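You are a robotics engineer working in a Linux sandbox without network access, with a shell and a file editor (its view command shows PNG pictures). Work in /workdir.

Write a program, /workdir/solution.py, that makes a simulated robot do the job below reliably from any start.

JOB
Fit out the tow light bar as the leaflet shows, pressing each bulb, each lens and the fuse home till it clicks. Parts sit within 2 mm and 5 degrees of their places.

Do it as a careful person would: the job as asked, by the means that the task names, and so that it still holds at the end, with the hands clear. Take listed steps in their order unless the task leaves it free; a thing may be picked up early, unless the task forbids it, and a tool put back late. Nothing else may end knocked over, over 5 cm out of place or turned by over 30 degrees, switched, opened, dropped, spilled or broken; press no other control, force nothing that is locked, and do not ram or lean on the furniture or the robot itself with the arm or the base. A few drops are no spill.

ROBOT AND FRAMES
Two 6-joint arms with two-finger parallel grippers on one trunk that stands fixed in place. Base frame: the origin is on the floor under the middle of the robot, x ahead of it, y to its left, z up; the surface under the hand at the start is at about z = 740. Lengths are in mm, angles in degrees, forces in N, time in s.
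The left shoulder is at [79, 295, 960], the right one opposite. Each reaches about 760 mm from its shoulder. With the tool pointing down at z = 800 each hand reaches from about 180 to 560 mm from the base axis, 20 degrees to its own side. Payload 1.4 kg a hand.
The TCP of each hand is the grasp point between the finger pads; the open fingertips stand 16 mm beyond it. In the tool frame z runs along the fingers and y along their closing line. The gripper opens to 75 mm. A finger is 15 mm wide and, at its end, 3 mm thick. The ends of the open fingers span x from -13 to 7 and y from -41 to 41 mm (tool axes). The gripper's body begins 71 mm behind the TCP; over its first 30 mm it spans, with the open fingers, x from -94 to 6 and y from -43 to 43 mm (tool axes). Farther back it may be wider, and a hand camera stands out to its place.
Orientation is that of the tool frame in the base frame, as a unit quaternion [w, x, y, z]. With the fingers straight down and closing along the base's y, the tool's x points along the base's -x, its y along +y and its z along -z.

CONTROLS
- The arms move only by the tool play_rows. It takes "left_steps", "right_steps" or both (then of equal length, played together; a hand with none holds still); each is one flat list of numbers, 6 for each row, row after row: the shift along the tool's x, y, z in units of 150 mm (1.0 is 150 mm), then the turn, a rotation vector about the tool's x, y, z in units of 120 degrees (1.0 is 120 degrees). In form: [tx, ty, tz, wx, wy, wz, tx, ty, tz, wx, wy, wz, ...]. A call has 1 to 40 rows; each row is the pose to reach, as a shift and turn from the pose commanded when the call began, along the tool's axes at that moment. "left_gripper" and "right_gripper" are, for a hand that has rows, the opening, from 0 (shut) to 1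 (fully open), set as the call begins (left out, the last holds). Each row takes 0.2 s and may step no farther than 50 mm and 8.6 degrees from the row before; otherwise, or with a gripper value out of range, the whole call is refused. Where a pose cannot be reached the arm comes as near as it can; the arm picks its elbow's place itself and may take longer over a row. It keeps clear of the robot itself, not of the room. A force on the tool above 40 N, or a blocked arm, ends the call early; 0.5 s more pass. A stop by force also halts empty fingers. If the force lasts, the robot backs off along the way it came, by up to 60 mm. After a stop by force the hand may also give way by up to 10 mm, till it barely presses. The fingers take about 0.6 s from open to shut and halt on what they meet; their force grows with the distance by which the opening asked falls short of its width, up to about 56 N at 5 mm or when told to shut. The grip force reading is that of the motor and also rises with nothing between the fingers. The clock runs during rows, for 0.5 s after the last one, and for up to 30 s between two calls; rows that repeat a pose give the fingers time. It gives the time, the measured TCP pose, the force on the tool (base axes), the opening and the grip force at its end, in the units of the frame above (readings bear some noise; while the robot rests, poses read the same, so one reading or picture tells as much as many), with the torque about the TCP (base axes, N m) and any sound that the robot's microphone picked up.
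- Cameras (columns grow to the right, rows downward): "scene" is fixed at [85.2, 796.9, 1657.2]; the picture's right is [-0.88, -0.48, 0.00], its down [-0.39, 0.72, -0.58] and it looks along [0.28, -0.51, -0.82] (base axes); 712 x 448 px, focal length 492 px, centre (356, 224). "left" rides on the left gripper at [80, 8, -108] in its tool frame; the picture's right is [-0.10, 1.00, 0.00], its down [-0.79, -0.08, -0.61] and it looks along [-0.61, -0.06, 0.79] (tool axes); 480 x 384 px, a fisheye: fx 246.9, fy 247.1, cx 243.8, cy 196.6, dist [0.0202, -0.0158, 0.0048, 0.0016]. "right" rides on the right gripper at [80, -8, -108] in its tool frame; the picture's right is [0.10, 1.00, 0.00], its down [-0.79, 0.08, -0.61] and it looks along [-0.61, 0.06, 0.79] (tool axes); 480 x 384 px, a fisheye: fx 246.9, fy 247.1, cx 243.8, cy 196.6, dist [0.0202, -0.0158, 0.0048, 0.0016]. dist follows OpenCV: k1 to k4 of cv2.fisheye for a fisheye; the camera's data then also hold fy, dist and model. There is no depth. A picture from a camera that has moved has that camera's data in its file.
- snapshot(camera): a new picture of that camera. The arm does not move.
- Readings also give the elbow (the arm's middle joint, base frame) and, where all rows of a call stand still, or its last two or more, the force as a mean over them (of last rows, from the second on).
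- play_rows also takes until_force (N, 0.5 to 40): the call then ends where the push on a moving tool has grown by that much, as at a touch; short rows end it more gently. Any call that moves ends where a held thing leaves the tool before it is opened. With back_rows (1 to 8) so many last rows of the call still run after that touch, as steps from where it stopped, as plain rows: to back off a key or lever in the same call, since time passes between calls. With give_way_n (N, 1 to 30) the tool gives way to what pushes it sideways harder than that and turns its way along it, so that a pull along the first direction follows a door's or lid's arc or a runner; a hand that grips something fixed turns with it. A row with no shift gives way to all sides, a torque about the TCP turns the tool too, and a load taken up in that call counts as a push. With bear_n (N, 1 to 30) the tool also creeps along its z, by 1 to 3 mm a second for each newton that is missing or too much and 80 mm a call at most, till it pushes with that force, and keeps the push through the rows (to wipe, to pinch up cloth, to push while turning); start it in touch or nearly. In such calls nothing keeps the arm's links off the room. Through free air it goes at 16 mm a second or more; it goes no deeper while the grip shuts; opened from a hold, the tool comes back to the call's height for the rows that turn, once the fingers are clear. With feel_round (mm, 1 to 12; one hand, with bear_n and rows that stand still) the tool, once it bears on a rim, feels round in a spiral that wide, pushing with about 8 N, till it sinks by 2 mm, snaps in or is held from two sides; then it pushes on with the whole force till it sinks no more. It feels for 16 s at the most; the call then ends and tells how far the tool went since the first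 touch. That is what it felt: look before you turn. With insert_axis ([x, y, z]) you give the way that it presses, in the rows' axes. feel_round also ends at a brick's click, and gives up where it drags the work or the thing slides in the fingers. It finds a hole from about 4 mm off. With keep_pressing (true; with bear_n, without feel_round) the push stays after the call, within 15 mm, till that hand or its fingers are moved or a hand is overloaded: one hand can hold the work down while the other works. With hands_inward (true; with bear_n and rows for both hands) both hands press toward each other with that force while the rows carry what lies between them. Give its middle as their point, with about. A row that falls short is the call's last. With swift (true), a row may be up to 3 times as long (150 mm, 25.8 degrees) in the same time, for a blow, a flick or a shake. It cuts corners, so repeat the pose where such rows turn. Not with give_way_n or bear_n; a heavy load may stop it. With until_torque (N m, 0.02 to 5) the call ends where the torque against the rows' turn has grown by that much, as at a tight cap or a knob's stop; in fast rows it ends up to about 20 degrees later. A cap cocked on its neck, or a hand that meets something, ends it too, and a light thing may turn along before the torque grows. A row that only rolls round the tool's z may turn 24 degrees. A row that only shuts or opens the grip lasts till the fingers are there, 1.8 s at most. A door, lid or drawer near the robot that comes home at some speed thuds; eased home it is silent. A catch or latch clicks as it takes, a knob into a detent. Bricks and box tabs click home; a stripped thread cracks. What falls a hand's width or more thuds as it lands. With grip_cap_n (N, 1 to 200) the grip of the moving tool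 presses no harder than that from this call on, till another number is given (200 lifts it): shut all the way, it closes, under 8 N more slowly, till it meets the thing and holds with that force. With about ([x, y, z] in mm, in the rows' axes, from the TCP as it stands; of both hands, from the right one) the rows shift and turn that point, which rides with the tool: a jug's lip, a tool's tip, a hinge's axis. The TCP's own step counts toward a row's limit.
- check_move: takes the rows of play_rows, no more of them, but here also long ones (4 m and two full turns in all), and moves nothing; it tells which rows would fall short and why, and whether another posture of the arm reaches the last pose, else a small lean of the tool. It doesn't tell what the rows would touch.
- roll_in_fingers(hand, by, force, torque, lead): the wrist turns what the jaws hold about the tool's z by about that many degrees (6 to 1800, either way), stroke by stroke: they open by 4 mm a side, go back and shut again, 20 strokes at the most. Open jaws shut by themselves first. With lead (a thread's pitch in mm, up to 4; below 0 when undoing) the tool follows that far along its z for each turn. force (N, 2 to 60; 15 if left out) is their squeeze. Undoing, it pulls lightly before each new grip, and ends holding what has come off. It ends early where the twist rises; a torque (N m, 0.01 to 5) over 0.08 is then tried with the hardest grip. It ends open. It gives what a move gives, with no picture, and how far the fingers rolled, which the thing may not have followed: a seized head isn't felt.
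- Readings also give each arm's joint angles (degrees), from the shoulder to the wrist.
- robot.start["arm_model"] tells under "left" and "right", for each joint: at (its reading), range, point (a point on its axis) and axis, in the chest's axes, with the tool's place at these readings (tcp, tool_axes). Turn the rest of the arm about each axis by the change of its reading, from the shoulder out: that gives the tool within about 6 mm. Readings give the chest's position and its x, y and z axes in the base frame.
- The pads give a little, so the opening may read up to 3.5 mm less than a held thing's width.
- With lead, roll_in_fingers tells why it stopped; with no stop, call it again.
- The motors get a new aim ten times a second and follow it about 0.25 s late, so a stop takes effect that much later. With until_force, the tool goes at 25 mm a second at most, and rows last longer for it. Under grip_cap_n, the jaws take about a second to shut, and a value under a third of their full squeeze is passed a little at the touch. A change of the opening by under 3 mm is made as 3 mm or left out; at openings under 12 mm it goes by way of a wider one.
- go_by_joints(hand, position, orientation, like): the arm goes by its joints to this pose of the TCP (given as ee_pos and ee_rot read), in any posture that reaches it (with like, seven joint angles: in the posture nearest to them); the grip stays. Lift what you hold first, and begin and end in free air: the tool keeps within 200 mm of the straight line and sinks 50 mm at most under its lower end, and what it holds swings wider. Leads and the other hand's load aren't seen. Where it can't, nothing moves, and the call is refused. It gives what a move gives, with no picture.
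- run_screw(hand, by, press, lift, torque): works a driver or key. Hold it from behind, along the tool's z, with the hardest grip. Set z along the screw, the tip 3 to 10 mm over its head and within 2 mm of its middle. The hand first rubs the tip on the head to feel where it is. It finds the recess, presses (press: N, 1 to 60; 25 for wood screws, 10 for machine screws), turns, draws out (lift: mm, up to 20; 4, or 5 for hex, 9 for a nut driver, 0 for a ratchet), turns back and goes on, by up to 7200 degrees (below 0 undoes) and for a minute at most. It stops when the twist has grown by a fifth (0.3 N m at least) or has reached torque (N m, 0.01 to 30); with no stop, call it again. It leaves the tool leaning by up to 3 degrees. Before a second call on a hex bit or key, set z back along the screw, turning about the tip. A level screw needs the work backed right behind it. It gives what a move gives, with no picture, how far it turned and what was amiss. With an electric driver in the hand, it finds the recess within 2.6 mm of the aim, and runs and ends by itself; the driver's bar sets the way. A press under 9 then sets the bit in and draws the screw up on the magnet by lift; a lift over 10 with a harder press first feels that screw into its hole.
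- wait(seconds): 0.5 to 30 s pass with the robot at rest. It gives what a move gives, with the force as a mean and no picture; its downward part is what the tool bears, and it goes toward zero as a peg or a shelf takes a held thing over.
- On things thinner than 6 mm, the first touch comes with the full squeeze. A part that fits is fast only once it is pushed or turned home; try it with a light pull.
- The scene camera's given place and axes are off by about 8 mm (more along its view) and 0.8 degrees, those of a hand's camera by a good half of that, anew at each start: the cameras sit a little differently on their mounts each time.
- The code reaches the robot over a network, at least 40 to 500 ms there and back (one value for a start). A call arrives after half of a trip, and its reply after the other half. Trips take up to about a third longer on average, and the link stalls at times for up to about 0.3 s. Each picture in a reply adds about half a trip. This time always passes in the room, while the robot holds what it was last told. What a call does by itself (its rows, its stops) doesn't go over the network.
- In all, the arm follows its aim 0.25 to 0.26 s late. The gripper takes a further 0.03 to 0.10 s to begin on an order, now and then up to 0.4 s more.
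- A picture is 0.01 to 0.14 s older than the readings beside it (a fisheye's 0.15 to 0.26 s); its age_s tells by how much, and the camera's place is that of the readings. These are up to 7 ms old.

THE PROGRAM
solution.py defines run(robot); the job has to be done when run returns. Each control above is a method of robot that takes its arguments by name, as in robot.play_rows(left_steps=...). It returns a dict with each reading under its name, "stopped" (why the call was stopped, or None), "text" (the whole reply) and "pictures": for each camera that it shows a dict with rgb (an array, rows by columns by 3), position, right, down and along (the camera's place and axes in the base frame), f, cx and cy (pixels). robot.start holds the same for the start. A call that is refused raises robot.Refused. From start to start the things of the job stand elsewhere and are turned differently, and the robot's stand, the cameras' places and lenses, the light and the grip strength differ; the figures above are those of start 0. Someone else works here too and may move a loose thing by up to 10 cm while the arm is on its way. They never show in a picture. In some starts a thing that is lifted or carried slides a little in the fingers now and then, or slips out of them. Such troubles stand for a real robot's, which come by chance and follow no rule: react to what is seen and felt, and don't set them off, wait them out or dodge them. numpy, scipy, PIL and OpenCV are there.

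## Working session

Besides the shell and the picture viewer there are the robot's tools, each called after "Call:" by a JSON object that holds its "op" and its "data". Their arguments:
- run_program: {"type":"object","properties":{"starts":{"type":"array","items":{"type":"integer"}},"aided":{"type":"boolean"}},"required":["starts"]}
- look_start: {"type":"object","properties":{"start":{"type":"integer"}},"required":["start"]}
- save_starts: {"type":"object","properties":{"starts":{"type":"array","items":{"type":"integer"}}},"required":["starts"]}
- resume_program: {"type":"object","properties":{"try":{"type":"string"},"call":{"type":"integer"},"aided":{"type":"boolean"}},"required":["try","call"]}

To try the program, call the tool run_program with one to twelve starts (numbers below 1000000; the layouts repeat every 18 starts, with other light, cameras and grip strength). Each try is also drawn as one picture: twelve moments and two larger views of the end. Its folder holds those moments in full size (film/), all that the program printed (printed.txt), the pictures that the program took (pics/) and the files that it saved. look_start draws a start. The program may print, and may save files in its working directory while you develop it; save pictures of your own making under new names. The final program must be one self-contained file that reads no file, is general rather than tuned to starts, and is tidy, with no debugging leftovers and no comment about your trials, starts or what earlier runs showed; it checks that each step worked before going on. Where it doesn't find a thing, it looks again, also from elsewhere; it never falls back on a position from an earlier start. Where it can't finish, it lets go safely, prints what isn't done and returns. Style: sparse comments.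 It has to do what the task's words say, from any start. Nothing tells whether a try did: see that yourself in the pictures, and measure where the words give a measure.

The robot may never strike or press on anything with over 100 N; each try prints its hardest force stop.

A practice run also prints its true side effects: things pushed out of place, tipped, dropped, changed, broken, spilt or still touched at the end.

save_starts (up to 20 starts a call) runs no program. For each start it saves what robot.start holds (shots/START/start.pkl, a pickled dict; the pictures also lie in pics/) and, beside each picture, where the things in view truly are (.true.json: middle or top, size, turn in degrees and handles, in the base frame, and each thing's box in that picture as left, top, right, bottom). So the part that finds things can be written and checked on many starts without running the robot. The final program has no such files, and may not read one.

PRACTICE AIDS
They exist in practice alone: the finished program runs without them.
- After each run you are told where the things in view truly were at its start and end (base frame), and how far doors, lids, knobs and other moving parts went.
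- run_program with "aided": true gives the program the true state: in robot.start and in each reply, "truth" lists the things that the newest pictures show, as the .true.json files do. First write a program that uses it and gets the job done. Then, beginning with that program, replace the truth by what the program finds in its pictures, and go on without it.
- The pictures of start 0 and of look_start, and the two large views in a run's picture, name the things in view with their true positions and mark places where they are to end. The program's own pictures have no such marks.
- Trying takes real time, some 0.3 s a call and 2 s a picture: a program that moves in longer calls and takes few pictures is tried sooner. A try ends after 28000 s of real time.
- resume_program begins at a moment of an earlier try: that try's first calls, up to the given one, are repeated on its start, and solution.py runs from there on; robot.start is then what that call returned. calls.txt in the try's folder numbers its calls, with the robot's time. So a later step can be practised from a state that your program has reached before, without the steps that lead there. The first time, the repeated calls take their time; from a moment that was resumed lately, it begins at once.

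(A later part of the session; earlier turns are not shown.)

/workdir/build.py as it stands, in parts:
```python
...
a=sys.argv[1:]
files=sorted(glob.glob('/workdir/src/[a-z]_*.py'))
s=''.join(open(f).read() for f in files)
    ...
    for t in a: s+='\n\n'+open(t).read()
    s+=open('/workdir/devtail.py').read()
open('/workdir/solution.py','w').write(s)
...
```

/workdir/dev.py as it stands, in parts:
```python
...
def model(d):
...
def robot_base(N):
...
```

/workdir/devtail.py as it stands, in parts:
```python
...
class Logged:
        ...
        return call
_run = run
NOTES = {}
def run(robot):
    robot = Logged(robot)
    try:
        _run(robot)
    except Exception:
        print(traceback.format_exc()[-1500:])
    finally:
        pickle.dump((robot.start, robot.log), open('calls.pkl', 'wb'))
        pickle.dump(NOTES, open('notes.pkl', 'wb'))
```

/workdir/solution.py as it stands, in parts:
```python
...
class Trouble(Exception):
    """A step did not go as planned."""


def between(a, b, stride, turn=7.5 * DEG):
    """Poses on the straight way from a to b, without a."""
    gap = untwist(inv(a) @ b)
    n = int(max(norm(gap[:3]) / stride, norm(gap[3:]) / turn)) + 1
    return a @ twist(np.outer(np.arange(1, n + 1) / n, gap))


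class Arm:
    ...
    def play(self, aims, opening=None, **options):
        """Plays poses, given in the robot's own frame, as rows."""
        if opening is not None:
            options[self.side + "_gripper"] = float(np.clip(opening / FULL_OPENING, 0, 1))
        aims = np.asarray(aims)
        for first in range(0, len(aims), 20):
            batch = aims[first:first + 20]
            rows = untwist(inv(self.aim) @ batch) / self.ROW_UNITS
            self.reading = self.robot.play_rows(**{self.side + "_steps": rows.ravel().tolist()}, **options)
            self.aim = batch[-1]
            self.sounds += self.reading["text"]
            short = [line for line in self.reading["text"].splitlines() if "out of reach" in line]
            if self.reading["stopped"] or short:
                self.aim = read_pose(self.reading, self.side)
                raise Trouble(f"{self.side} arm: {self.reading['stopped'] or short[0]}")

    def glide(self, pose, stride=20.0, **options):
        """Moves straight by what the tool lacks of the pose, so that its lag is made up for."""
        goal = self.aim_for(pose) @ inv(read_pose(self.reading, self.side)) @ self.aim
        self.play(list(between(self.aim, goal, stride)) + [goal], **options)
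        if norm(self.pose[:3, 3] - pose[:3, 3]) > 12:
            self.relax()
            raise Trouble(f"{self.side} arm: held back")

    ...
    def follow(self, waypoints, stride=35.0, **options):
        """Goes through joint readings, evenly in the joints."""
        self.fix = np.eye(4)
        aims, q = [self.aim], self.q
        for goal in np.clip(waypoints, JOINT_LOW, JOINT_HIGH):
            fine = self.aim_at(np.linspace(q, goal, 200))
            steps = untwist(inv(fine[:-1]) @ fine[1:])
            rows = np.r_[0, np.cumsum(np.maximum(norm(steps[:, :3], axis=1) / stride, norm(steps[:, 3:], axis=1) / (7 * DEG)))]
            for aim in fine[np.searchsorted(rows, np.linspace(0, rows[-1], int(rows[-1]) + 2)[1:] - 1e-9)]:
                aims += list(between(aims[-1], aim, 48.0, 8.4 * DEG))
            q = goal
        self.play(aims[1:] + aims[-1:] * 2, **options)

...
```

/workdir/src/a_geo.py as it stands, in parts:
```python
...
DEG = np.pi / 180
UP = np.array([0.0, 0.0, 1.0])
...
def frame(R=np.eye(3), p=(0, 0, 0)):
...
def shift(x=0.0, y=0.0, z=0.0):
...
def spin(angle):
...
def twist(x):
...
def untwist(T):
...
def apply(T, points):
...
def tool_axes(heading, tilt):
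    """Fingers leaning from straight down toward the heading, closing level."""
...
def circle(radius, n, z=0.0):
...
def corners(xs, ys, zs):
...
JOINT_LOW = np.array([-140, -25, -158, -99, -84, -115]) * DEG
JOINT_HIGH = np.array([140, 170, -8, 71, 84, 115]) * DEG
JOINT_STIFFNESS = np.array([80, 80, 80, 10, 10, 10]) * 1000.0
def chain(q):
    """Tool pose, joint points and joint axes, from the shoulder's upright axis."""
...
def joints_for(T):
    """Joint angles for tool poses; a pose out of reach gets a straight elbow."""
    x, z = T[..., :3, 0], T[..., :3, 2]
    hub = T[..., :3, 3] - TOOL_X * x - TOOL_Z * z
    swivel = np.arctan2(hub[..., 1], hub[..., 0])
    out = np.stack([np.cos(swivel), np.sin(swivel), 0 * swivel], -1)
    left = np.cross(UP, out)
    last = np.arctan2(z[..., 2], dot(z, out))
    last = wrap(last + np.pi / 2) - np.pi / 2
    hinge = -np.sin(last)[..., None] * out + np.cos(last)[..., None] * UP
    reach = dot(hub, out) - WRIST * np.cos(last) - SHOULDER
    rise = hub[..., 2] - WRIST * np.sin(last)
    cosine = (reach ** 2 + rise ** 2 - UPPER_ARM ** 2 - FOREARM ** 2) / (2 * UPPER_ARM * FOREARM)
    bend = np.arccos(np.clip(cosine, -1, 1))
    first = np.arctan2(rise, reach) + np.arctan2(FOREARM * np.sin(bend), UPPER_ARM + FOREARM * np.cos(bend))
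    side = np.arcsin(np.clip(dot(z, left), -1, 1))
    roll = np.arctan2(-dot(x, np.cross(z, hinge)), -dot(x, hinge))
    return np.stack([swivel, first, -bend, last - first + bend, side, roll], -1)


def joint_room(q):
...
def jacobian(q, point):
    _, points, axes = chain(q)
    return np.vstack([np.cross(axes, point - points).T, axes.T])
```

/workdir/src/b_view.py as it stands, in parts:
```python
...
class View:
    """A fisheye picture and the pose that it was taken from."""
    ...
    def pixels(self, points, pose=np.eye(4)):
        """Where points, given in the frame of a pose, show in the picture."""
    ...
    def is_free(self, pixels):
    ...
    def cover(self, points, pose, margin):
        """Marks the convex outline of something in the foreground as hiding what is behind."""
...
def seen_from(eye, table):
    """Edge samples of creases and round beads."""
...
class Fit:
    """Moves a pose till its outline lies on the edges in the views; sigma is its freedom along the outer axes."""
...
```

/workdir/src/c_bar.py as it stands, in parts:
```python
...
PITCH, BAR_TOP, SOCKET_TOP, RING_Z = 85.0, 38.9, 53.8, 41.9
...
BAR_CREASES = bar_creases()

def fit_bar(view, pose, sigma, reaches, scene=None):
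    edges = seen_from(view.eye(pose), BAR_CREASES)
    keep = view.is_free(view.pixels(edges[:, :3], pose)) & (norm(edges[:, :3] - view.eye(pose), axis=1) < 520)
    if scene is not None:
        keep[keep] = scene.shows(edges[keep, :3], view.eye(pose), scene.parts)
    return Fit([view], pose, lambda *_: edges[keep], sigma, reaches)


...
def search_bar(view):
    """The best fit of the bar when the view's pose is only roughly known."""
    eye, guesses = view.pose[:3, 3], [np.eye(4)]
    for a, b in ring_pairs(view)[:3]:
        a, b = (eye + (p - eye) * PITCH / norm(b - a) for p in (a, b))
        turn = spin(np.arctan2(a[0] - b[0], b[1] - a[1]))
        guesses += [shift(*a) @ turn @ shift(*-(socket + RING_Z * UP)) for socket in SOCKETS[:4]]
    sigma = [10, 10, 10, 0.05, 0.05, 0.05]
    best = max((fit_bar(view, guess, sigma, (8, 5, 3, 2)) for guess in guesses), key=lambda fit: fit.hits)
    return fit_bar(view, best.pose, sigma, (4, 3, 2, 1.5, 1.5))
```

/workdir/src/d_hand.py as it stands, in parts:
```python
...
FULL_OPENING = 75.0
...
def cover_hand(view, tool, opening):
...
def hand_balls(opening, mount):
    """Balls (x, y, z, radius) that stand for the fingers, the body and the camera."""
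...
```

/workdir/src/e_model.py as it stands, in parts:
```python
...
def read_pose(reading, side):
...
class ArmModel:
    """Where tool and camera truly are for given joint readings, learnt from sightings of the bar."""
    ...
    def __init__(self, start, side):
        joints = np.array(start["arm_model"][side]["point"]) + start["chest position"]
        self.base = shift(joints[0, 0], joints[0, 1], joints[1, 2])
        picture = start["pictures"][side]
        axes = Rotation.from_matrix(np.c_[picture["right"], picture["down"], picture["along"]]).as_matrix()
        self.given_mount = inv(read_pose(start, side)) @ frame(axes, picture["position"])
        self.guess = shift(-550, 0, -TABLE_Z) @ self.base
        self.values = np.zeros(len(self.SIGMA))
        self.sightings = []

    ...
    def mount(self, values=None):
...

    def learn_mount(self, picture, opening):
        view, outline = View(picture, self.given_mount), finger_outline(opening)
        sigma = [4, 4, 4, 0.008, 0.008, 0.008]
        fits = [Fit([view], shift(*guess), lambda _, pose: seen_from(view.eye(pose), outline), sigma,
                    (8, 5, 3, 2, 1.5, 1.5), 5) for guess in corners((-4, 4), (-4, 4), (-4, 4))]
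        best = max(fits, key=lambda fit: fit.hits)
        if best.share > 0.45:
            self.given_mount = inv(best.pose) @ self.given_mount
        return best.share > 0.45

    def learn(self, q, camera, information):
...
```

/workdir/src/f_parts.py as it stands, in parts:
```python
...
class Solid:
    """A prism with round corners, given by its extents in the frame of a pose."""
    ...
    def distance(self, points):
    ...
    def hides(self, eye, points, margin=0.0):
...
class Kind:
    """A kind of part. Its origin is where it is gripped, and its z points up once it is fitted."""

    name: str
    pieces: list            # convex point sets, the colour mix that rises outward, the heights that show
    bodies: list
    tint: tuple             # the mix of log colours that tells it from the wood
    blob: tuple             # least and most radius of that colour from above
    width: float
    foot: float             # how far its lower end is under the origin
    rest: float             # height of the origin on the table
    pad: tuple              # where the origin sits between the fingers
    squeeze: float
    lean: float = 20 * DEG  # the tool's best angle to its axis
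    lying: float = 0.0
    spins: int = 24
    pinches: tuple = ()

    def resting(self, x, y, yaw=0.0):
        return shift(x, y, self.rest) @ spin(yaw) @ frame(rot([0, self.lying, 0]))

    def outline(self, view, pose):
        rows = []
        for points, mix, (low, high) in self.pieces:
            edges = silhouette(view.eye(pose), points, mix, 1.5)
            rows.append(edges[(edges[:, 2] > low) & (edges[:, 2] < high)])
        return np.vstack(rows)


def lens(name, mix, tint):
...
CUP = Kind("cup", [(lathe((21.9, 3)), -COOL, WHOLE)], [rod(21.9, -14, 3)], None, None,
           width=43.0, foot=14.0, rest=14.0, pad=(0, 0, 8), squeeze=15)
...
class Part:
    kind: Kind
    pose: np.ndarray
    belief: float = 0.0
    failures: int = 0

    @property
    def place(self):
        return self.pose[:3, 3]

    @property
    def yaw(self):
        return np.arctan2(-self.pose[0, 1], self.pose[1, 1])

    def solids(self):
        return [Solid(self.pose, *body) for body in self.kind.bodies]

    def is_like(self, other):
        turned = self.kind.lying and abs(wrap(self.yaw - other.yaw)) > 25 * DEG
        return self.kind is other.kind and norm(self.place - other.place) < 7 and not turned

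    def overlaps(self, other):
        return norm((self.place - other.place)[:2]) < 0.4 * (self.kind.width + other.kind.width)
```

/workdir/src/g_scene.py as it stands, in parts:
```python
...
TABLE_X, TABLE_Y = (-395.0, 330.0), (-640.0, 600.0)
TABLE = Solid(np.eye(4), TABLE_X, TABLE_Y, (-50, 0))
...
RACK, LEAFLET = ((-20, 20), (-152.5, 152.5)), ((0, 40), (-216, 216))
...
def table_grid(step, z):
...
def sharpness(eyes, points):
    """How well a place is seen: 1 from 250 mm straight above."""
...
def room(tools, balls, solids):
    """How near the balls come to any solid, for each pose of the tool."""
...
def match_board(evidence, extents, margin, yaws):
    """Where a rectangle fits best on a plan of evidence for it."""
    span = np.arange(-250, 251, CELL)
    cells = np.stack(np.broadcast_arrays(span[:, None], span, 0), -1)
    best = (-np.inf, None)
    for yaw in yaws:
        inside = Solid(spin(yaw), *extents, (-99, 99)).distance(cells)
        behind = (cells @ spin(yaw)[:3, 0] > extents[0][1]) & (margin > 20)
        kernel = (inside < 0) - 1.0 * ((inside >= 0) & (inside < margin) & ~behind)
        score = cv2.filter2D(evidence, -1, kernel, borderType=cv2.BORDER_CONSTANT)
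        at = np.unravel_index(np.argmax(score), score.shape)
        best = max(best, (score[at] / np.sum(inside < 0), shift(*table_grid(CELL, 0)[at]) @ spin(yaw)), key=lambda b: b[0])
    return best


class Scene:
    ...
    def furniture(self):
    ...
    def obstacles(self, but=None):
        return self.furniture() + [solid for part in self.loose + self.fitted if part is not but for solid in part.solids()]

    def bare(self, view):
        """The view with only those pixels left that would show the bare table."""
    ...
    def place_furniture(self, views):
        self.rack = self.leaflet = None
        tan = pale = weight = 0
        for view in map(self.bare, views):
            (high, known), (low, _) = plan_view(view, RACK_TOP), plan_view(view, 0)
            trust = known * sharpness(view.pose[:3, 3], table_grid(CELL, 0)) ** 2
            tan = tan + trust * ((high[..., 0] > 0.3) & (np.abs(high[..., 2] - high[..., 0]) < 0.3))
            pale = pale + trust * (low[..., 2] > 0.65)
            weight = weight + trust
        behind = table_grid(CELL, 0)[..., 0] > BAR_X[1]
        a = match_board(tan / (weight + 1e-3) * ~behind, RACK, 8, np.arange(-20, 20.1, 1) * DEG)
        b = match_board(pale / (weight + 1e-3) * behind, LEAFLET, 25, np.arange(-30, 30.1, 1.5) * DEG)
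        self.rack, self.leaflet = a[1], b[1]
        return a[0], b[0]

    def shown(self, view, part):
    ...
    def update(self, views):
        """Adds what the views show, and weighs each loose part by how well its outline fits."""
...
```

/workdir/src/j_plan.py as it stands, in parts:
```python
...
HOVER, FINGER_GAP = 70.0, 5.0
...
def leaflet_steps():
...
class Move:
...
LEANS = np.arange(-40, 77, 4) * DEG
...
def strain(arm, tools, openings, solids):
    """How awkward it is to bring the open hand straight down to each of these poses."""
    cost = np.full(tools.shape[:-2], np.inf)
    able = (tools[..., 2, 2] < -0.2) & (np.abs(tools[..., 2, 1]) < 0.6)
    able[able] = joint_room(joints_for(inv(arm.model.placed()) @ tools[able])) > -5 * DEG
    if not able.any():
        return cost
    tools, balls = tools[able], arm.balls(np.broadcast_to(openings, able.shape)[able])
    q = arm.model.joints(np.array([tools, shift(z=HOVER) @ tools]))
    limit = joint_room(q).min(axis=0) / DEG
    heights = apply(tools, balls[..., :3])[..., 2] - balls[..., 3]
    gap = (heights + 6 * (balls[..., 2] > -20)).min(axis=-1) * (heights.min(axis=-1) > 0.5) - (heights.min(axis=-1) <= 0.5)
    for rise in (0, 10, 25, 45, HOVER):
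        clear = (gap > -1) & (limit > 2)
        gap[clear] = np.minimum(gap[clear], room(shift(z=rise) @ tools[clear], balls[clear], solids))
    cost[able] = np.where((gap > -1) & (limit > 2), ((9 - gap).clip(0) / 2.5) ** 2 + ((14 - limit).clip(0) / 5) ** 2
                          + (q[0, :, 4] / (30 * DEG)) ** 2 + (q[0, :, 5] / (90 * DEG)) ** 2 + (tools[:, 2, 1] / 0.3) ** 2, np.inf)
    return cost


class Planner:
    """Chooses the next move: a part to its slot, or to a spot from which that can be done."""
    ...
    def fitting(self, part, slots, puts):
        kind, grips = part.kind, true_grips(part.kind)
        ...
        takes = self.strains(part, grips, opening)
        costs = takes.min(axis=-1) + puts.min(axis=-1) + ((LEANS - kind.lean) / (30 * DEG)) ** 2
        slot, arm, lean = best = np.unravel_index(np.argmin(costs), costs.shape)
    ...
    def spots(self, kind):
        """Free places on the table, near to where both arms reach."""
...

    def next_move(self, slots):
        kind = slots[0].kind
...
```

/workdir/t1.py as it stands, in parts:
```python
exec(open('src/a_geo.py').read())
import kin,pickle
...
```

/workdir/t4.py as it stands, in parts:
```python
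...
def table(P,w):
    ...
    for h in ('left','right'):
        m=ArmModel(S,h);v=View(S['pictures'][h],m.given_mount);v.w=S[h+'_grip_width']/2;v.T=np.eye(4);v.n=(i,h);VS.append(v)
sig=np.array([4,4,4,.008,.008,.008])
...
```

```bash
cd /workdir
python - <<'E'
def sub(path,old,new,n=1):
    s=open('/workdir/src/'+path).read();assert old in s,(path,old);open('/workdir/src/'+path,'w').write(s.replace(old,new))
sub('c_bar.py','''def fit_bar(view, pose, sigma, reaches, scene=None):
    edges = seen_from(view.eye(pose), BAR_CREASES)
    keep = view.is_free(view.pixels(edges[:, :3], pose)) & (norm(edges[:, :3] - view.eye(pose), axis=1) < 520)
    if scene is not None:
        keep[keep] = scene.shows(edges[keep, :3], view.eye(pose), scene.parts)
''','''def fit_bar(view, pose, sigma, reaches, solids=()):
    eye = view.eye(pose)
    edges = seen_from(eye, BAR_CREASES)
    keep = view.is_free(view.pixels(edges[:, :3], pose)) & (norm(edges[:, :3] - eye, axis=1) < 520)
    for solid in solids:
        keep &= ~solid.hides(eye, edges[:, :3], 1.0)
''')
sub('c_bar.py','"""The best fit of the bar when the view\'s pose is only roughly known."""','"""Fits of the bar, a socket apart from each other, when the view\'s pose is only roughly known."""')
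sub('c_bar.py','    return fit_bar(view, best.pose, sigma, (4, 3, 2, 1.5, 1.5))','    return [fit_bar(view, best.pose @ shift(y=n * PITCH), sigma, (6, 4, 3, 2, 1.5, 1.5)) for n in range(-3, 4)]')
sub('g_scene.py','''        return self.furniture() + [solid for part in self.loose + self.fitted if part is not but for solid in part.solids()]
''','''        unknown = [Solid(np.eye(4), (80, 400), (-450, 450), (0, 270))] if self.leaflet is None else []
        return self.furniture() + unknown + self.parts(but)

    def parts(self, but=None):
        return [solid for part in self.loose + self.fitted if part is not but for solid in part.solids()]
''')
sub('g_scene.py','''        a = match_board(tan / (weight + 1e-3) * ~behind, RACK, 8, np.arange(-20, 20.1, 1) * DEG)
        b = match_board(pale / (weight + 1e-3) * behind, LEAFLET, 25, np.arange(-30, 30.1, 1.5) * DEG)
        self.rack, self.leaflet = a[1], b[1]
        return a[0], b[0]
''','''        self.rack = match_board(tan / (weight + 1e-3), RACK, 8, np.arange(-30, 30.1, 1) * DEG)
        self.leaflet = match_board(pale / (weight + 1e-3) * behind, LEAFLET, 25, np.arange(-30, 30.1, 1.5) * DEG)
''')
sub('g_scene.py','''    return best

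''','''    return best[1] if best[0] > 0.35 else None

''')
sub('j_plan.py','''    gap = (heights + 6 * (balls[..., 2] > -20)).min(axis=-1) * (heights.min(axis=-1) > 0.5) - (heights.min(axis=-1) <= 0.5)
''','''    gap = np.where(heights > 0.5, 4 + 1.5 * heights, -1).min(axis=-1)
''')
sub('j_plan.py','((LEANS - kind.lean) / (30 * DEG)) ** 2','((LEANS - kind.lean) / (20 * DEG if kind.lying else 30 * DEG)) ** 2')
sub('e_model.py','''    def learn_mount(''','''    def robot_base(self):
        """The frame in which the robot reads its poses, as far as the tool's true place tells."""
        q = np.array([sighting[0] for sighting in self.sightings] or [TUCKED])
        return shift(*np.mean(self.tool(q) - self.base @ chain(q)[0], axis=0)[:3, 3])

    def learn_mount(''')
sub('a_geo.py','''    return np.vstack([np.cross(axes, point - points).T, axes.T])
''','''    return np.vstack([np.cross(axes, point - points).T, axes.T])


TUCKED = joints_for(frame(tool_axes(0.0, 10 * DEG), (300, 0, 10)))


def tucked(swivel):
    return np.r_[swivel, TUCKED[1:]]
''')
E
cat > src/h_arm.py <<'E'


# ------------------------------------------------------------------ motion

class Trouble(Exception):
    """A step did not go as planned."""


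def between(a, b, stride, turn=7.5 * DEG):
    """Poses on the straight way from a to b, without a."""
    gap = untwist(inv(a) @ b)
    n = int(max(norm(gap[:3]) / stride, norm(gap[3:]) / turn)) + 1
    return list(a @ twist(np.outer(np.arange(1, n + 1) / n, gap)))


class Arm:
    ROW_UNITS = np.repeat([150, 120 * DEG], 3)

    def __init__(self, robot, side):
        self.robot, self.side = robot, side
        self.outward = 1 if side == "left" else -1
        self.model = ArmModel(robot.start, side)
        self.reading = robot.start
        self.aim = read_pose(robot.start, side)
        self.fix = np.eye(4)
        self.load = None        # the part in the fingers, posed in the tool's frame
        self.clicks = 0

    @property
    def q(self):
        return joints_for(inv(self.model.base) @ read_pose(self.reading, self.side))

    @property
    def pose(self):
        return self.fix @ self.model.tool(self.q)

    @property
    def opening(self):
        return self.reading[self.side + "_grip_width"]

    @property
    def foot(self):
        return (self.pose @ self.load.pose @ (0, 0, -self.load.kind.foot, 1))[:3]

    def balls(self, opening):
        balls = hand_balls(opening, self.model.mount())
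        if self.load is None:
            return balls
        points = apply(self.load.pose, self.load.kind.hull[::5])
        points = np.broadcast_to(np.c_[points, np.zeros(len(points))], balls.shape[:-2] + (len(points), 4))
        return np.concatenate([balls, points], axis=-2)

    def aim_at(self, q):
        return self.model.base @ chain(q)[0]

    def joints(self, pose):
        return self.model.joints(inv(self.fix) @ pose)

    def play(self, aims, opening=None, **options):
        """Plays poses, given in the robot's own frame, as rows."""
        if opening is not None:
            options[self.side + "_gripper"] = float(np.clip(opening / FULL_OPENING, 0, 1))
        for first in range(0, len(aims), 20):
            batch = np.array(aims[first:first + 20])
            rows = untwist(inv(self.aim) @ batch) / self.ROW_UNITS
            self.reading = self.robot.play_rows(**{self.side + "_steps": rows.ravel().tolist()}, **options)
            self.aim = batch[-1]
            lines = self.reading["text"].splitlines()
            self.clicks += any("heard" in line and ("snap" in line or "click" in line) for line in lines)
            short = [line for line in lines if "out of reach" in line]
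            if self.reading["stopped"] or short:
                self.aim = read_pose(self.reading, self.side)
                raise Trouble(f"{self.side} arm: {self.reading['stopped'] or short[0]}")

    def move(self, aim, stride, rests=1, **options):
        self.play(between(self.aim, aim, stride, stride * DEG / 3) + [aim] * rests, **options)

    def glide(self, pose, stride=12.0, **options):
        """Moves straight by what the tool lacks of the pose, so that its lag is made up for."""
        q = self.joints(pose) + joints_for(inv(self.model.base) @ self.aim) - self.q
        self.move(self.aim_at(np.clip(q, JOINT_LOW, JOINT_HIGH)), stride, **options)
        if norm(self.pose[:3, 3] - pose[:3, 3]) > 13:
            self.relax()
            raise Trouble(f"{self.side} arm: held back")

    def relax(self):
        self.move(read_pose(self.reading, self.side), 10.0)

    def settle(self, pose, within, tries=4):
        for _ in range(tries):
            gap = untwist(inv(self.pose) @ pose)
            if norm(gap[:3]) < within and norm(gap[3:]) < 0.8 * DEG:
                break
            self.glide(self.pose @ twist(0.8 * gap))

    def press(self, pose, point, force):
        """Aims past a pose by as much as the soft joints need to push down at a point with this force."""
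        q = self.joints(pose)
        torques = self.model.jacobian(q, point)[:3].T @ (-force * UP)
        self.move(self.aim_at(np.clip(q + torques / JOINT_STIFFNESS, JOINT_LOW, JOINT_HIGH)), 6.0, rests=2)

    def follow(self, waypoints, stride=35.0, **options):
        """Goes through joint readings, evenly in the joints."""
        self.fix = np.eye(4)
        aims, q = [self.aim], self.q
        for goal in np.clip(waypoints, JOINT_LOW, JOINT_HIGH):
            fine = self.aim_at(np.linspace(q, goal, 200))
            steps = untwist(inv(fine[:-1]) @ fine[1:])
            lengths = np.maximum(norm(steps[:, :3], axis=1) / stride, norm(steps[:, 3:], axis=1) / (7 * DEG))
            rows = np.r_[0, np.cumsum(lengths)]
            for aim in fine[np.searchsorted(rows, np.linspace(0, rows[-1], int(rows[-1]) + 2)[1:] - 1e-9)]:
                aims += between(aims[-1], aim, 48.0, 8.4 * DEG)
            q = goal
        self.play(aims[1:] + aims[-1:] * 2, **options)

    def grip(self, opening, rows=4, **options):
        self.play([self.aim] * rows, opening, **options)

    def snapshot(self):
        return self.robot.snapshot(camera=self.side)["pictures"][self.side]

    def look(self):
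        view = View(self.snapshot(), self.pose @ self.model.mount())
        view.arm, view.q = self, self.q
        cover_hand(view, self.pose, self.opening)
        return view
E
cat > src/i_survey.py <<'E'


def route(arm, scene, goal, opening):
    """Joint waypoints to the goal, drawing the arm in and up as far as is needed."""
    solids, balls = scene.obstacles() + [TABLE], arm.balls(opening)
    for share in (0, 0.2, 0.4, 0.7, 1):
        stops = [arm.q] + [q + share * (tucked(q[0]) - q) for q in (arm.q, goal)] + [goal]
        path = np.vstack([np.linspace(a, b, n) for a, b, n in zip(stops, stops[1:], (10, 50, 10))])
        gaps = room(arm.model.tool(path), balls, solids)
        if gaps.min() >= min(25, gaps[0] - 4, gaps[-1] - 4):
            break
    return stops[1:] if share else [goal]


class Lookouts:
    """Safe postures to take pictures from."""

    def __init__(self, arm, scene, random):
        low, high = (-70, 200, -110, -100, -35), (95, 640, 110, 100, 40)
        swivel, reach, height, turn, tilt = random.uniform(low, high, (4000, 5)).T
        swivel = arm.outward * swivel * DEG
        places = np.c_[reach * np.cos(swivel), reach * np.sin(swivel), height]
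        q = joints_for(frame(tool_axes(swivel + turn * DEG, tilt * DEG), places))
        q = q[(joint_room(q) > 8 * DEG) & (np.abs(q[:, 4]) < 30 * DEG)]
        tools = arm.model.tool(q)
        safe = room(tools, arm.balls(FULL_OPENING), scene.obstacles()) > 45
        self.q = q[safe & (tools[:, 1, 3] > TABLE_Y[0]) & (tools[:, 1, 3] < TABLE_Y[1])]
        self.cameras = arm.model.tool(self.q) @ arm.model.mount()
        self.solids = scene.furniture() + [solid for part in scene.fitted for solid in part.solids()]
        self.lens = View(arm.robot.start["pictures"][arm.side], arm.model.mount())
        cover_hand(self.lens, np.eye(4), FULL_OPENING)
        self.lens.free = cv2.erode(self.lens.free, np.ones((41, 41)), borderValue=0)

    def sight(self, points, cameras, solids=()):
        """How well each camera shows each point."""
        eyes = cameras[:, None, :3, 3]
        shown = self.lens.is_free(self.lens.pixels(apply(inv(cameras), points), self.lens.pose))
        for solid in solids:
            near = solid.distance(points) < 130
            shown[:, near] &= ~solid.hides(eyes, points[near])
        return shown * sharpness(eyes, points)

    def for_bar(self, known):
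        """A posture that shows much of the bar and differs from the known ones."""
        worth = self.sight(BAR_CREASES[::7, :3], self.cameras).clip(0, 1.2).sum(axis=1)
        novelty = np.min([norm((self.q - q) * (2, 1.5, 1, 1, 1.5, 0.6), axis=1) for q in known], axis=0)
        return self.q[np.argmax(np.minimum(worth, (0.55 if len(known) > 1 else 0.9) * worth.max()) * novelty)]

    def covering(self, points, views, most):
        """Postures that, with the views at hand, show each point about twice."""
        need = np.full(len(points), 1.2)
        for view in views:
            need -= self.sight(points, view.pose[None], self.solids)[0].clip(0, 0.6)
        gains, chosen = self.sight(points, self.cameras, self.solids).clip(0, 0.6), []
        for _ in range(most):
            worth = np.minimum(gains, need.clip(0)).sum(axis=1)
            best = np.argmax(worth)
            if worth[best] < 0.015 * len(points):
                break
            chosen.append(self.q[best])
            need = need - gains[best]
            gains[norm(self.cameras[:, :3, 3] - self.cameras[best, :3, 3], axis=1) < 80] = 0
        return sorted(chosen, key=lambda q: q[0])
E
python - <<'E'
def sub(path,old,new,n=1):
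    s=open('/workdir/src/'+path).read();assert old in s,(path,old);open('/workdir/src/'+path,'w').write(s.replace(old,new))
sub('f_parts.py','''    def resting(self''','''    @property
    def hull(self):
        feet = [circle(body[3], 40, body[2][0]) for body in self.bodies if len(body) > 3]
        return np.vstack([points for points, _, _ in self.pieces] + feet)

    def resting(self''')
sub('f_parts.py','    pinches: tuple = ()\n','')
E
cat > src/k_job.py <<'E'


# ----------------------------------------------------------------- the job

PARKED_SWIVEL = 65 * DEG
HARDEST_PRESS = 33.0


def note(*words):
    pass


class Job:
    def __init__(self, robot):
        self.arms = [Arm(robot, "left"), Arm(robot, "right")]
        self.scene = Scene(self.arms[0].model.robot_base())
        self.random = np.random.default_rng(1)
        self.planner = Planner(self.arms, self.scene, self.random)
        self.steps = leaflet_steps()

    # Getting about

    def park(self, arm):
        parked = tucked(arm.outward * PARKED_SWIVEL)
        if np.abs(arm.q - parked).max() > 8 * DEG:
            known = arm.model.sightings
            arm.follow(route(arm, self.scene, parked, arm.opening) if known else [tucked(arm.q[0]), parked])

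    def go(self, arm, q):
        self.park(self.arms[arm is self.arms[0]])
        opening = None if arm.load else FULL_OPENING
        arm.follow(route(arm, self.scene, q, opening or arm.opening), opening=opening)

    def look(self, arm):
        """A view, with the arm's pose corrected by the bar where that shows."""
        view = arm.look()
        solids = self.scene.parts()
        if arm.load:
            solids += [Solid(arm.pose @ arm.load.pose, *body) for body in arm.load.kind.bodies]
        fit = fit_bar(view, np.eye(4), [2, 2, 2, 0.005, 0.005, 0.005], (5, 3, 2, 1.5), solids)
        if fit.hits > 60 and fit.share > 0.4:
            view.pose = inv(fit.pose) @ view.pose
            arm.model.learn(arm.q, view.pose, fit.information)
            arm.fix = view.pose @ inv(arm.model.tool(arm.q) @ arm.model.mount())
        note("bar", fit.hits, fit.share, apply(fit.pose, arm.pose[None, :3, 3])[0] - arm.pose[:3, 3])
        return view

    # Finding things

    def sight_bar(self, arm, views):
        """Looks for the bar with an arm whose errors are not yet known."""
        view = arm.look()
        views.append(view)
        fit, rival = sorted(search_bar(view), key=lambda fit: abs(fit.pose[1, 3]) if arm.model.sightings else -fit.hits)[:2]
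        note("sight", arm.side, fit.hits, fit.share, rival.hits, fit.pose[:3, 3])
        if fit.hits < 80 or fit.share < 0.45:
            return False
        if arm.model.sightings or rival.hits < 0.87 * fit.hits:
            arm.model.learn(arm.q, inv(fit.pose) @ view.pose, fit.information)
        else:
            arm.model.guess = inv(fit.pose) @ arm.model.guess
        return True

    def find_bar(self, views):
        for swivel, arm in itertools.product((-20, 10, -50, -35, -5, 30), self.arms):
            self.park(self.arms[arm is self.arms[0]])
            arm.follow([tucked(arm.q[0]), tucked(arm.outward * swivel * DEG)], opening=FULL_OPENING)
            arm.model.learn_mount(arm.snapshot(), arm.opening)
            if self.sight_bar(arm, views):
                return arm
        raise Trouble("the bar is not in sight")

    def calibrate(self, arm, views):
        for _ in range(16):
            if len(arm.model.sightings) >= 7:
                return
            known = [arm.q] + [sighting[0] for sighting in arm.model.sightings]
            self.go(arm, Lookouts(arm, self.scene, self.random).for_bar(known))
            self.sight_bar(arm, views)
        if len(arm.model.sightings) < 3:
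            raise Trouble(f"the {arm.side} camera does not make out the bar")

    def survey(self, arm, points, views, most):
        for q in Lookouts(arm, self.scene, self.random).covering(points, views, most):
            self.go(arm, q)
            views.append(self.look(arm))

    def own_side(self, arm):
        points = np.vstack([table_grid(35.0, 8).reshape(-1, 3), corners((-58, 50), range(-280, 231, 12), (8,))])
        return points[(points[:, 0] < 240) & (arm.outward * (points[:, 1] - self.scene.robot_base[1, 3]) > -40)]

    def begin(self):
        for arm in self.arms:
            arm.model.learn_mount(arm.robot.start["pictures"][arm.side], arm.opening)
        views = []
        first = self.find_bar(views)
        for arm in sorted(self.arms, key=lambda arm: arm is not first):
            self.scene.robot_base = first.model.robot_base()
            if arm is not first:
                arm.model.guess = self.scene.robot_base @ arm.model.base
            self.calibrate(arm, views)
            for view in views:
                view.pose = view.arm.model.tool(view.q) @ view.arm.model.mount()
            self.survey(arm, self.own_side(arm), views, 7)
        self.scene.robot_base = np.mean([arm.model.robot_base() for arm in self.arms], axis=0)
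        self.scene.place_furniture(views)
        self.scene.update(views)

    def search(self):
        views = []
        for arm in self.arms:
            self.survey(arm, self.own_side(arm), views, 9)
        self.scene.place_furniture(views)
        self.scene.update(views)

    def inspect(self, arm, place, radius, most):
        views = []
        self.survey(arm, np.r_[place[:2], 8] + np.vstack([circle(r, 12) for r in (radius, radius / 2)]), views, most)
        self.scene.update(views)

    # Handling

    def check_load(self, arm, view=None):
        """Makes sure that the part is still held, and sees how."""
        load = arm.load
        if arm.opening < 0.6 * load.kind.width:
            arm.load = None
            raise Trouble(f"lost the {load.kind.name}")
        if view is None:
            return
        view = copy.copy(view)
        view.pose = arm.model.mount()
        kept = Fit([view], load.pose, load.kind.outline, [0.8, 1, 0.8, 0.02, 0.03, 0.02], (4, 3, 2, 1.5, 1.5), 5.0)
        slid = Fit([view], load.pose, load.kind.outline, [4, 1, 4, 0.03, 0.2, 0.03], (14, 10, 7, 5, 3, 2, 1.5, 1.5), 5.0)
        fit = slid if slid.hits > 1.3 * kept.hits + 3 else kept
        note("held", kept.hits, kept.share, slid.hits, fit.pose[:3, 3] - load.place, untwist(fit.pose @ inv(load.pose))[3:] / DEG)
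        load.pose = fit.pose

    def take(self, move):
        arm, part, scene = move.arm, move.part, self.scene
        hover = arm.model.joints(shift(z=HOVER) @ part.pose @ move.grip)
        planned, self.place = part.place, part.place
        self.go(arm, hover)
        view = self.look(arm)
        scene.update([view])
        if part in scene.loose and scene.shown(scene.bare(view), part) < 0.4:
            self.inspect(arm, part.place, 25, 2)
            self.go(arm, hover)
            self.look(arm)
        if part not in scene.loose or norm(part.place - planned) > 15:
            raise Trouble(f"the {part.kind.name} is no longer there")
        tool = part.pose @ move.grip
        note("take", part.place - planned, part.belief)
        if not np.isfinite(strain(arm, tool[None], move.opening, scene.obstacles(but=part))[0]):
            raise Trouble(f"no room to take the {part.kind.name} this way")
        arm.glide(shift(z=HOVER - 10) @ tool, opening=move.opening)
        for rise, within in ((28, 1.5), (0, 0.9)):
            arm.glide(shift(z=rise) @ tool, 8.0)
            arm.settle(shift(z=rise) @ tool, within)
        note("at", (arm.pose - tool)[:3, 3])
        if norm((arm.pose - tool)[:3, 3]) > 4:
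            raise Trouble(f"the fingers do not get round the {part.kind.name}")
        held = inv(arm.pose) @ part.pose
        held[1, 3] = inv(move.grip)[1, 3]
        arm.grip(0, 7, grip_cap_n=part.kind.squeeze)
        note("width", arm.opening)
        scene.loose.remove(part)
        arm.load = Part(part.kind, held, failures=part.failures)
        self.check_load(arm)
        arm.glide(shift(z=30) @ arm.pose, 8.0)
        if move.slot:
            self.check_load(arm, arm.look())
        arm.glide(shift(z=HOVER) @ tool)
        self.check_load(arm)

    def release(self, arm):
        """Lets go of the load and leaves it upward."""
        part = Part(arm.load.kind, arm.pose @ arm.load.pose, 1.0, arm.load.failures)
        arm.grip(arm.opening + 2 * FINGER_GAP + 2)
        arm.load = None
        return part

    def set_down(self, move):
        arm = move.arm
        tool = move.goal @ inv(arm.load.pose)
        self.place = move.goal[:3, 3]
        self.go(arm, arm.model.joints(shift(z=HOVER) @ tool))
        self.check_load(arm)
        view = self.look(arm)
        view.cover(arm.load.kind.hull, arm.pose @ arm.load.pose, 8)
        self.scene.update([view])
        if room(tool[None], arm.balls(move.opening), self.scene.obstacles())[0] < 2:
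            raise Trouble("the spot is taken")
        arm.glide(shift(z=12) @ tool)
        arm.glide(tool, 4.0)
        arm.settle(tool, 1.5, 2)
        part = self.release(arm)
        part.pose = move.goal
        self.scene.loose.append(part)
        arm.glide(shift(z=HOVER) @ tool)
        arm.grip(FULL_OPENING)
        self.scene.update([self.look(arm)])

    def enter(self, move):
        """Feels for the slot's mouth by touches, each where the mouth most likely is. Gives the goal as found."""
        arm, slot = move.arm, move.slot
        offsets = corners(np.arange(-6, 6.1, 0.5), np.arange(-6, 6.1, 0.5), (0,))
        odds = np.exp(-0.5 * (norm(offsets, axis=1) / 2.2) ** 2 - 0.5 * (offsets @ arm.pose[:3, 1] / 1.5) ** 2)
        for _ in range(10):
            offset = offsets[np.argmax(odds)]
            tool = shift(*offset) @ shift(z=slot.mouth - slot.home) @ move.goal @ inv(arm.load.pose)
            arm.glide(shift(z=5) @ tool, 5.0)
            arm.settle(shift(z=3) @ tool, 0.7)
            above, before = arm.aim, arm.foot
            arm.glide(shift(z=-7) @ tool, 2.0)
            touch = arm.foot - np.r_[slot.place[:2], slot.mouth]
            if touch[2] > -4 and slot.kind is not CUP:
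                arm.press(shift(*touch - offset) @ tool, arm.foot, 4.0)
            note("touch", offset, before - np.r_[slot.place[:2], slot.mouth], touch, arm.foot - np.r_[slot.place[:2], slot.mouth], arm.reading[arm.side + "_ft_force"])
            if arm.foot[2] < slot.mouth - 4:
                return shift(*(arm.foot - slot.place)[:2]) @ move.goal
            odds *= 1 - 0.9 * np.exp(-0.5 * (norm((offsets - touch)[:, :2], axis=1) / 1.1) ** 2)
            arm.move(shift(z=6) @ above, 6.0)
            self.check_load(arm)
        raise Trouble(f"{slot.name} does not go in")

    def fit(self, move):
        arm, slot = move.arm, move.slot
        self.place = slot.place

        def tool_at(height, goal=move.goal):
            return shift(z=height - slot.home) @ goal @ inv(arm.load.pose)

        self.go(arm, arm.model.joints(tool_at(slot.home + HOVER)))
        self.check_load(arm)
        if slot.kind.width < 50:
            arm.glide(tool_at(slot.mouth + 18))
        self.check_load(arm, self.look(arm))
        if slot.kind.width > 50:
            arm.settle(tool_at(slot.home + 55), 1.5)
        clicks = arm.clicks
        goal = self.enter(move)
        if slot.kind is CUP:
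            arm.glide(tool_at(slot.home + 4, goal), 3.0)
        else:
            arm.glide(tool_at(max(slot.home, arm.foot[2] - 10), goal), 3.0)
            for force in np.arange(6, HARDEST_PRESS + 1, 3):
                if arm.clicks > clicks:
                    break
                arm.press(tool_at(arm.foot[2], goal), arm.foot, force)
                note("press", force, arm.foot - slot.place * (1, 1, 0), arm.reading[arm.side + "_ft_force"], arm.clicks - clicks)
            arm.press(tool_at(slot.home, goal), arm.foot, 0.0)
            if arm.clicks == clicks:
                raise Trouble(f"{slot.name} does not click")
        note("end", arm.foot - slot.place * (1, 1, 0))
        part = self.release(arm)
        part.pose = slot.pose
        self.scene.fitted.append(part)
        arm.glide(shift(z=HOVER - 10) @ arm.pose, 8.0)

    def recover(self, arm):
        arm.relax()
        if not arm.load:
            arm.grip(min(arm.opening + 4, FULL_OPENING) if arm.opening > 15 else 30)
        if arm.pose[2, 3] < 110:
            arm.glide(shift(z=min(HOVER, 120 - arm.pose[2, 3])) @ arm.pose, 8.0)
        if arm.load:
            self.check_load(arm)
            self.set_down(self.planner.laying(arm))
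        else:
            self.inspect(arm, self.place, 110, 3)

    def work(self):
        self.begin()
        for slots in self.steps:
            setbacks = 0
            while slots:
                move = self.planner.next_move(slots)
                try:
                    if move.part is None:
                        self.search()
                        raise Trouble(f"no {slots[0].kind.name} to be had")
                    note("MOVE", move.part.kind.name, move.part.place, move.arm.side, move.cost, move.slot.name if move.slot else move.goal[:3, 3], np.arccos(-(move.goal @ move.grip)[2, 2]) / DEG)
                    self.take(move)
                    if move.slot:
                        self.fit(move)
                        slots.remove(move.slot)
                    else:
                        self.set_down(move)
                        setbacks += 0.5
                except Trouble as trouble:
                    note("TROUBLE", trouble)
                    setbacks += 1
                    if setbacks > 12:
                        raise
                    if move.part:
                        move.part.failures += 1
                        self.recover(move.arm)


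def run(robot):
    job = Job(robot)
    try:
        job.work()
    except Trouble as trouble:
        print("Stopped:", trouble)
        print("Not fitted:", ", ".join(slot.name for slots in job.steps for slot in slots))
    for arm in job.arms:
        job.park(arm)
E
python - <<'E'
def sub(path,old,new,n=1):
    s=open('/workdir/src/'+path).read();assert old in s,(path,old);open('/workdir/src/'+path,'w').write(s.replace(old,new))
sub('j_plan.py','''    def next_move(''','''    def laying(self, arm):
        """A move that puts what the arm holds back on the table."""
        kind, grip = arm.load.kind, inv(arm.load.pose)
        turns = spin(np.linspace(0, 2 * np.pi, kind.spins if kind.lying else 1, endpoint=False))
        goals = (self.spots(kind)[:, None] @ turns).reshape(-1, 4, 4)
        opening = arm.opening + 2 * FINGER_GAP
        costs = np.min([strain(arm, shift(z=rise) @ goals @ grip, opening, self.scene.obstacles()) + 9 * rise
                        for rise in (0, 4, 10)], axis=0)
        if not np.isfinite(costs.min()):
            raise Trouble(f"no place to put the {kind.name} down")
        return Move(costs.min(), arm, None, grip, opening, goals[costs.argmin()])

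    def next_move(''')
s=open('/workdir/devtail.py').read()
s=s.replace("_run = run","""def fmt(w):
    if isinstance(w, (float, np.floating)): return f'{w:.2f}'
    if isinstance(w, (np.ndarray, list)): return '[' + ' '.join(f'{x:.1f}' for x in np.ravel(w)) + ']'
    return str(w)
LINES = []
def note(*words):
    LINES.append(f'{len(ROBOT.log)} ' + ' '.join(map(fmt, words)))
    if words[0] == 'TROUBLE': print(LINES[-1][:150])
_run = run""").replace("    robot = Logged(robot)\n","    global ROBOT\n    robot = ROBOT = Logged(robot)\n").replace("        pickle.dump(NOTES","        open('log.txt', 'w').write('\\n'.join(LINES) + '\\n')\n        pickle.dump(NOTES")
open('/workdir/devtail.py','w').write(s)
E
python build.py; python t16.py 0 4; mkdir -p bak; cp -r src bak/src1
```

```text
1504 linesTraceback (most recent call last):
  File "/workdir/t16.py", line 16, in <module>
    m=pl.next_move(slots)
  File "/workdir/src/j_plan.py", line 160, in next_move
    puts = np.array([self.strains(Part(kind, slot.pose), true_grips(kind), kind.width + 2 * FINGER_GAP) for slot in slots])
                     ~~~~~~~~~~~~^^^^^^^^^^^^^^^^^^^^^^^^^^^^^^^^^^^^^^^^^^^^^^^^^^^^^^^^^^^^^^^^^^^^^^
  File "/workdir/src/j_plan.py", line 109, in strains
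    costs = np.array([strain(arm, part.pose @ grips, openings, solids) for arm in self.arms])
                      ~~~~~~^^^^^^^^^^^^^^^^^^^^^^^^^^^^^^^^^^^^^^^^^^
  File "/workdir/src/j_plan.py", line 84, in strain
    tools, balls = tools[able], arm.balls(np.broadcast_to(openings, able.shape)[able])
                                ~~~~~~~~~^^^^^^^^^^^^^^^^^^^^^^^^^^^^^^^^^^^^^^^^^^^^^
  File "/workdir/src/h_arm.py", line 47, in balls
    if self.load is None:
       ^^^^^^^^^
AttributeError: 'Arm' object has no attribute 'load'
```

```bash
cd /workdir; ls; ls src; wc -l src/*
```

```text
V3.pkl
V3b.pkl
an1.py
an2.py
an3.py
an4.py
an5.py
an6.py
an7.py
an8.py
bak
build.py
cal.pkl
cam.py
det.pkl
dev.py
devtail.py
fake.py
head.py
kin.py
maps.pkl
pics
runs
shots
solution.py
src
start0
t1.py
t10.py
t11.py
t12.py
t13.py
t14.py
t15.py
t16.py
t2.py
t3.py
t4.py
t5.py
t6.py
t7.py
t8.py
t9.py
tools.py
v
x1.py
x2.py
x3.py
x4.py
x_common.py
a_geo.py
b_view.py
c_bar.py
d_hand.py
e_model.py
f_parts.py
g_scene.py
h_arm.py
i_survey.py
j_plan.py
k_job.py
  146 src/a_geo.py
  144 src/b_view.py
   69 src/c_bar.py
   53 src/d_hand.py
   90 src/e_model.py
  118 src/f_parts.py
  181 src/g_scene.py
  126 src/h_arm.py
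   63 src/i_survey.py
  167 src/j_plan.py
  309 src/k_job.py
 1466 total
```

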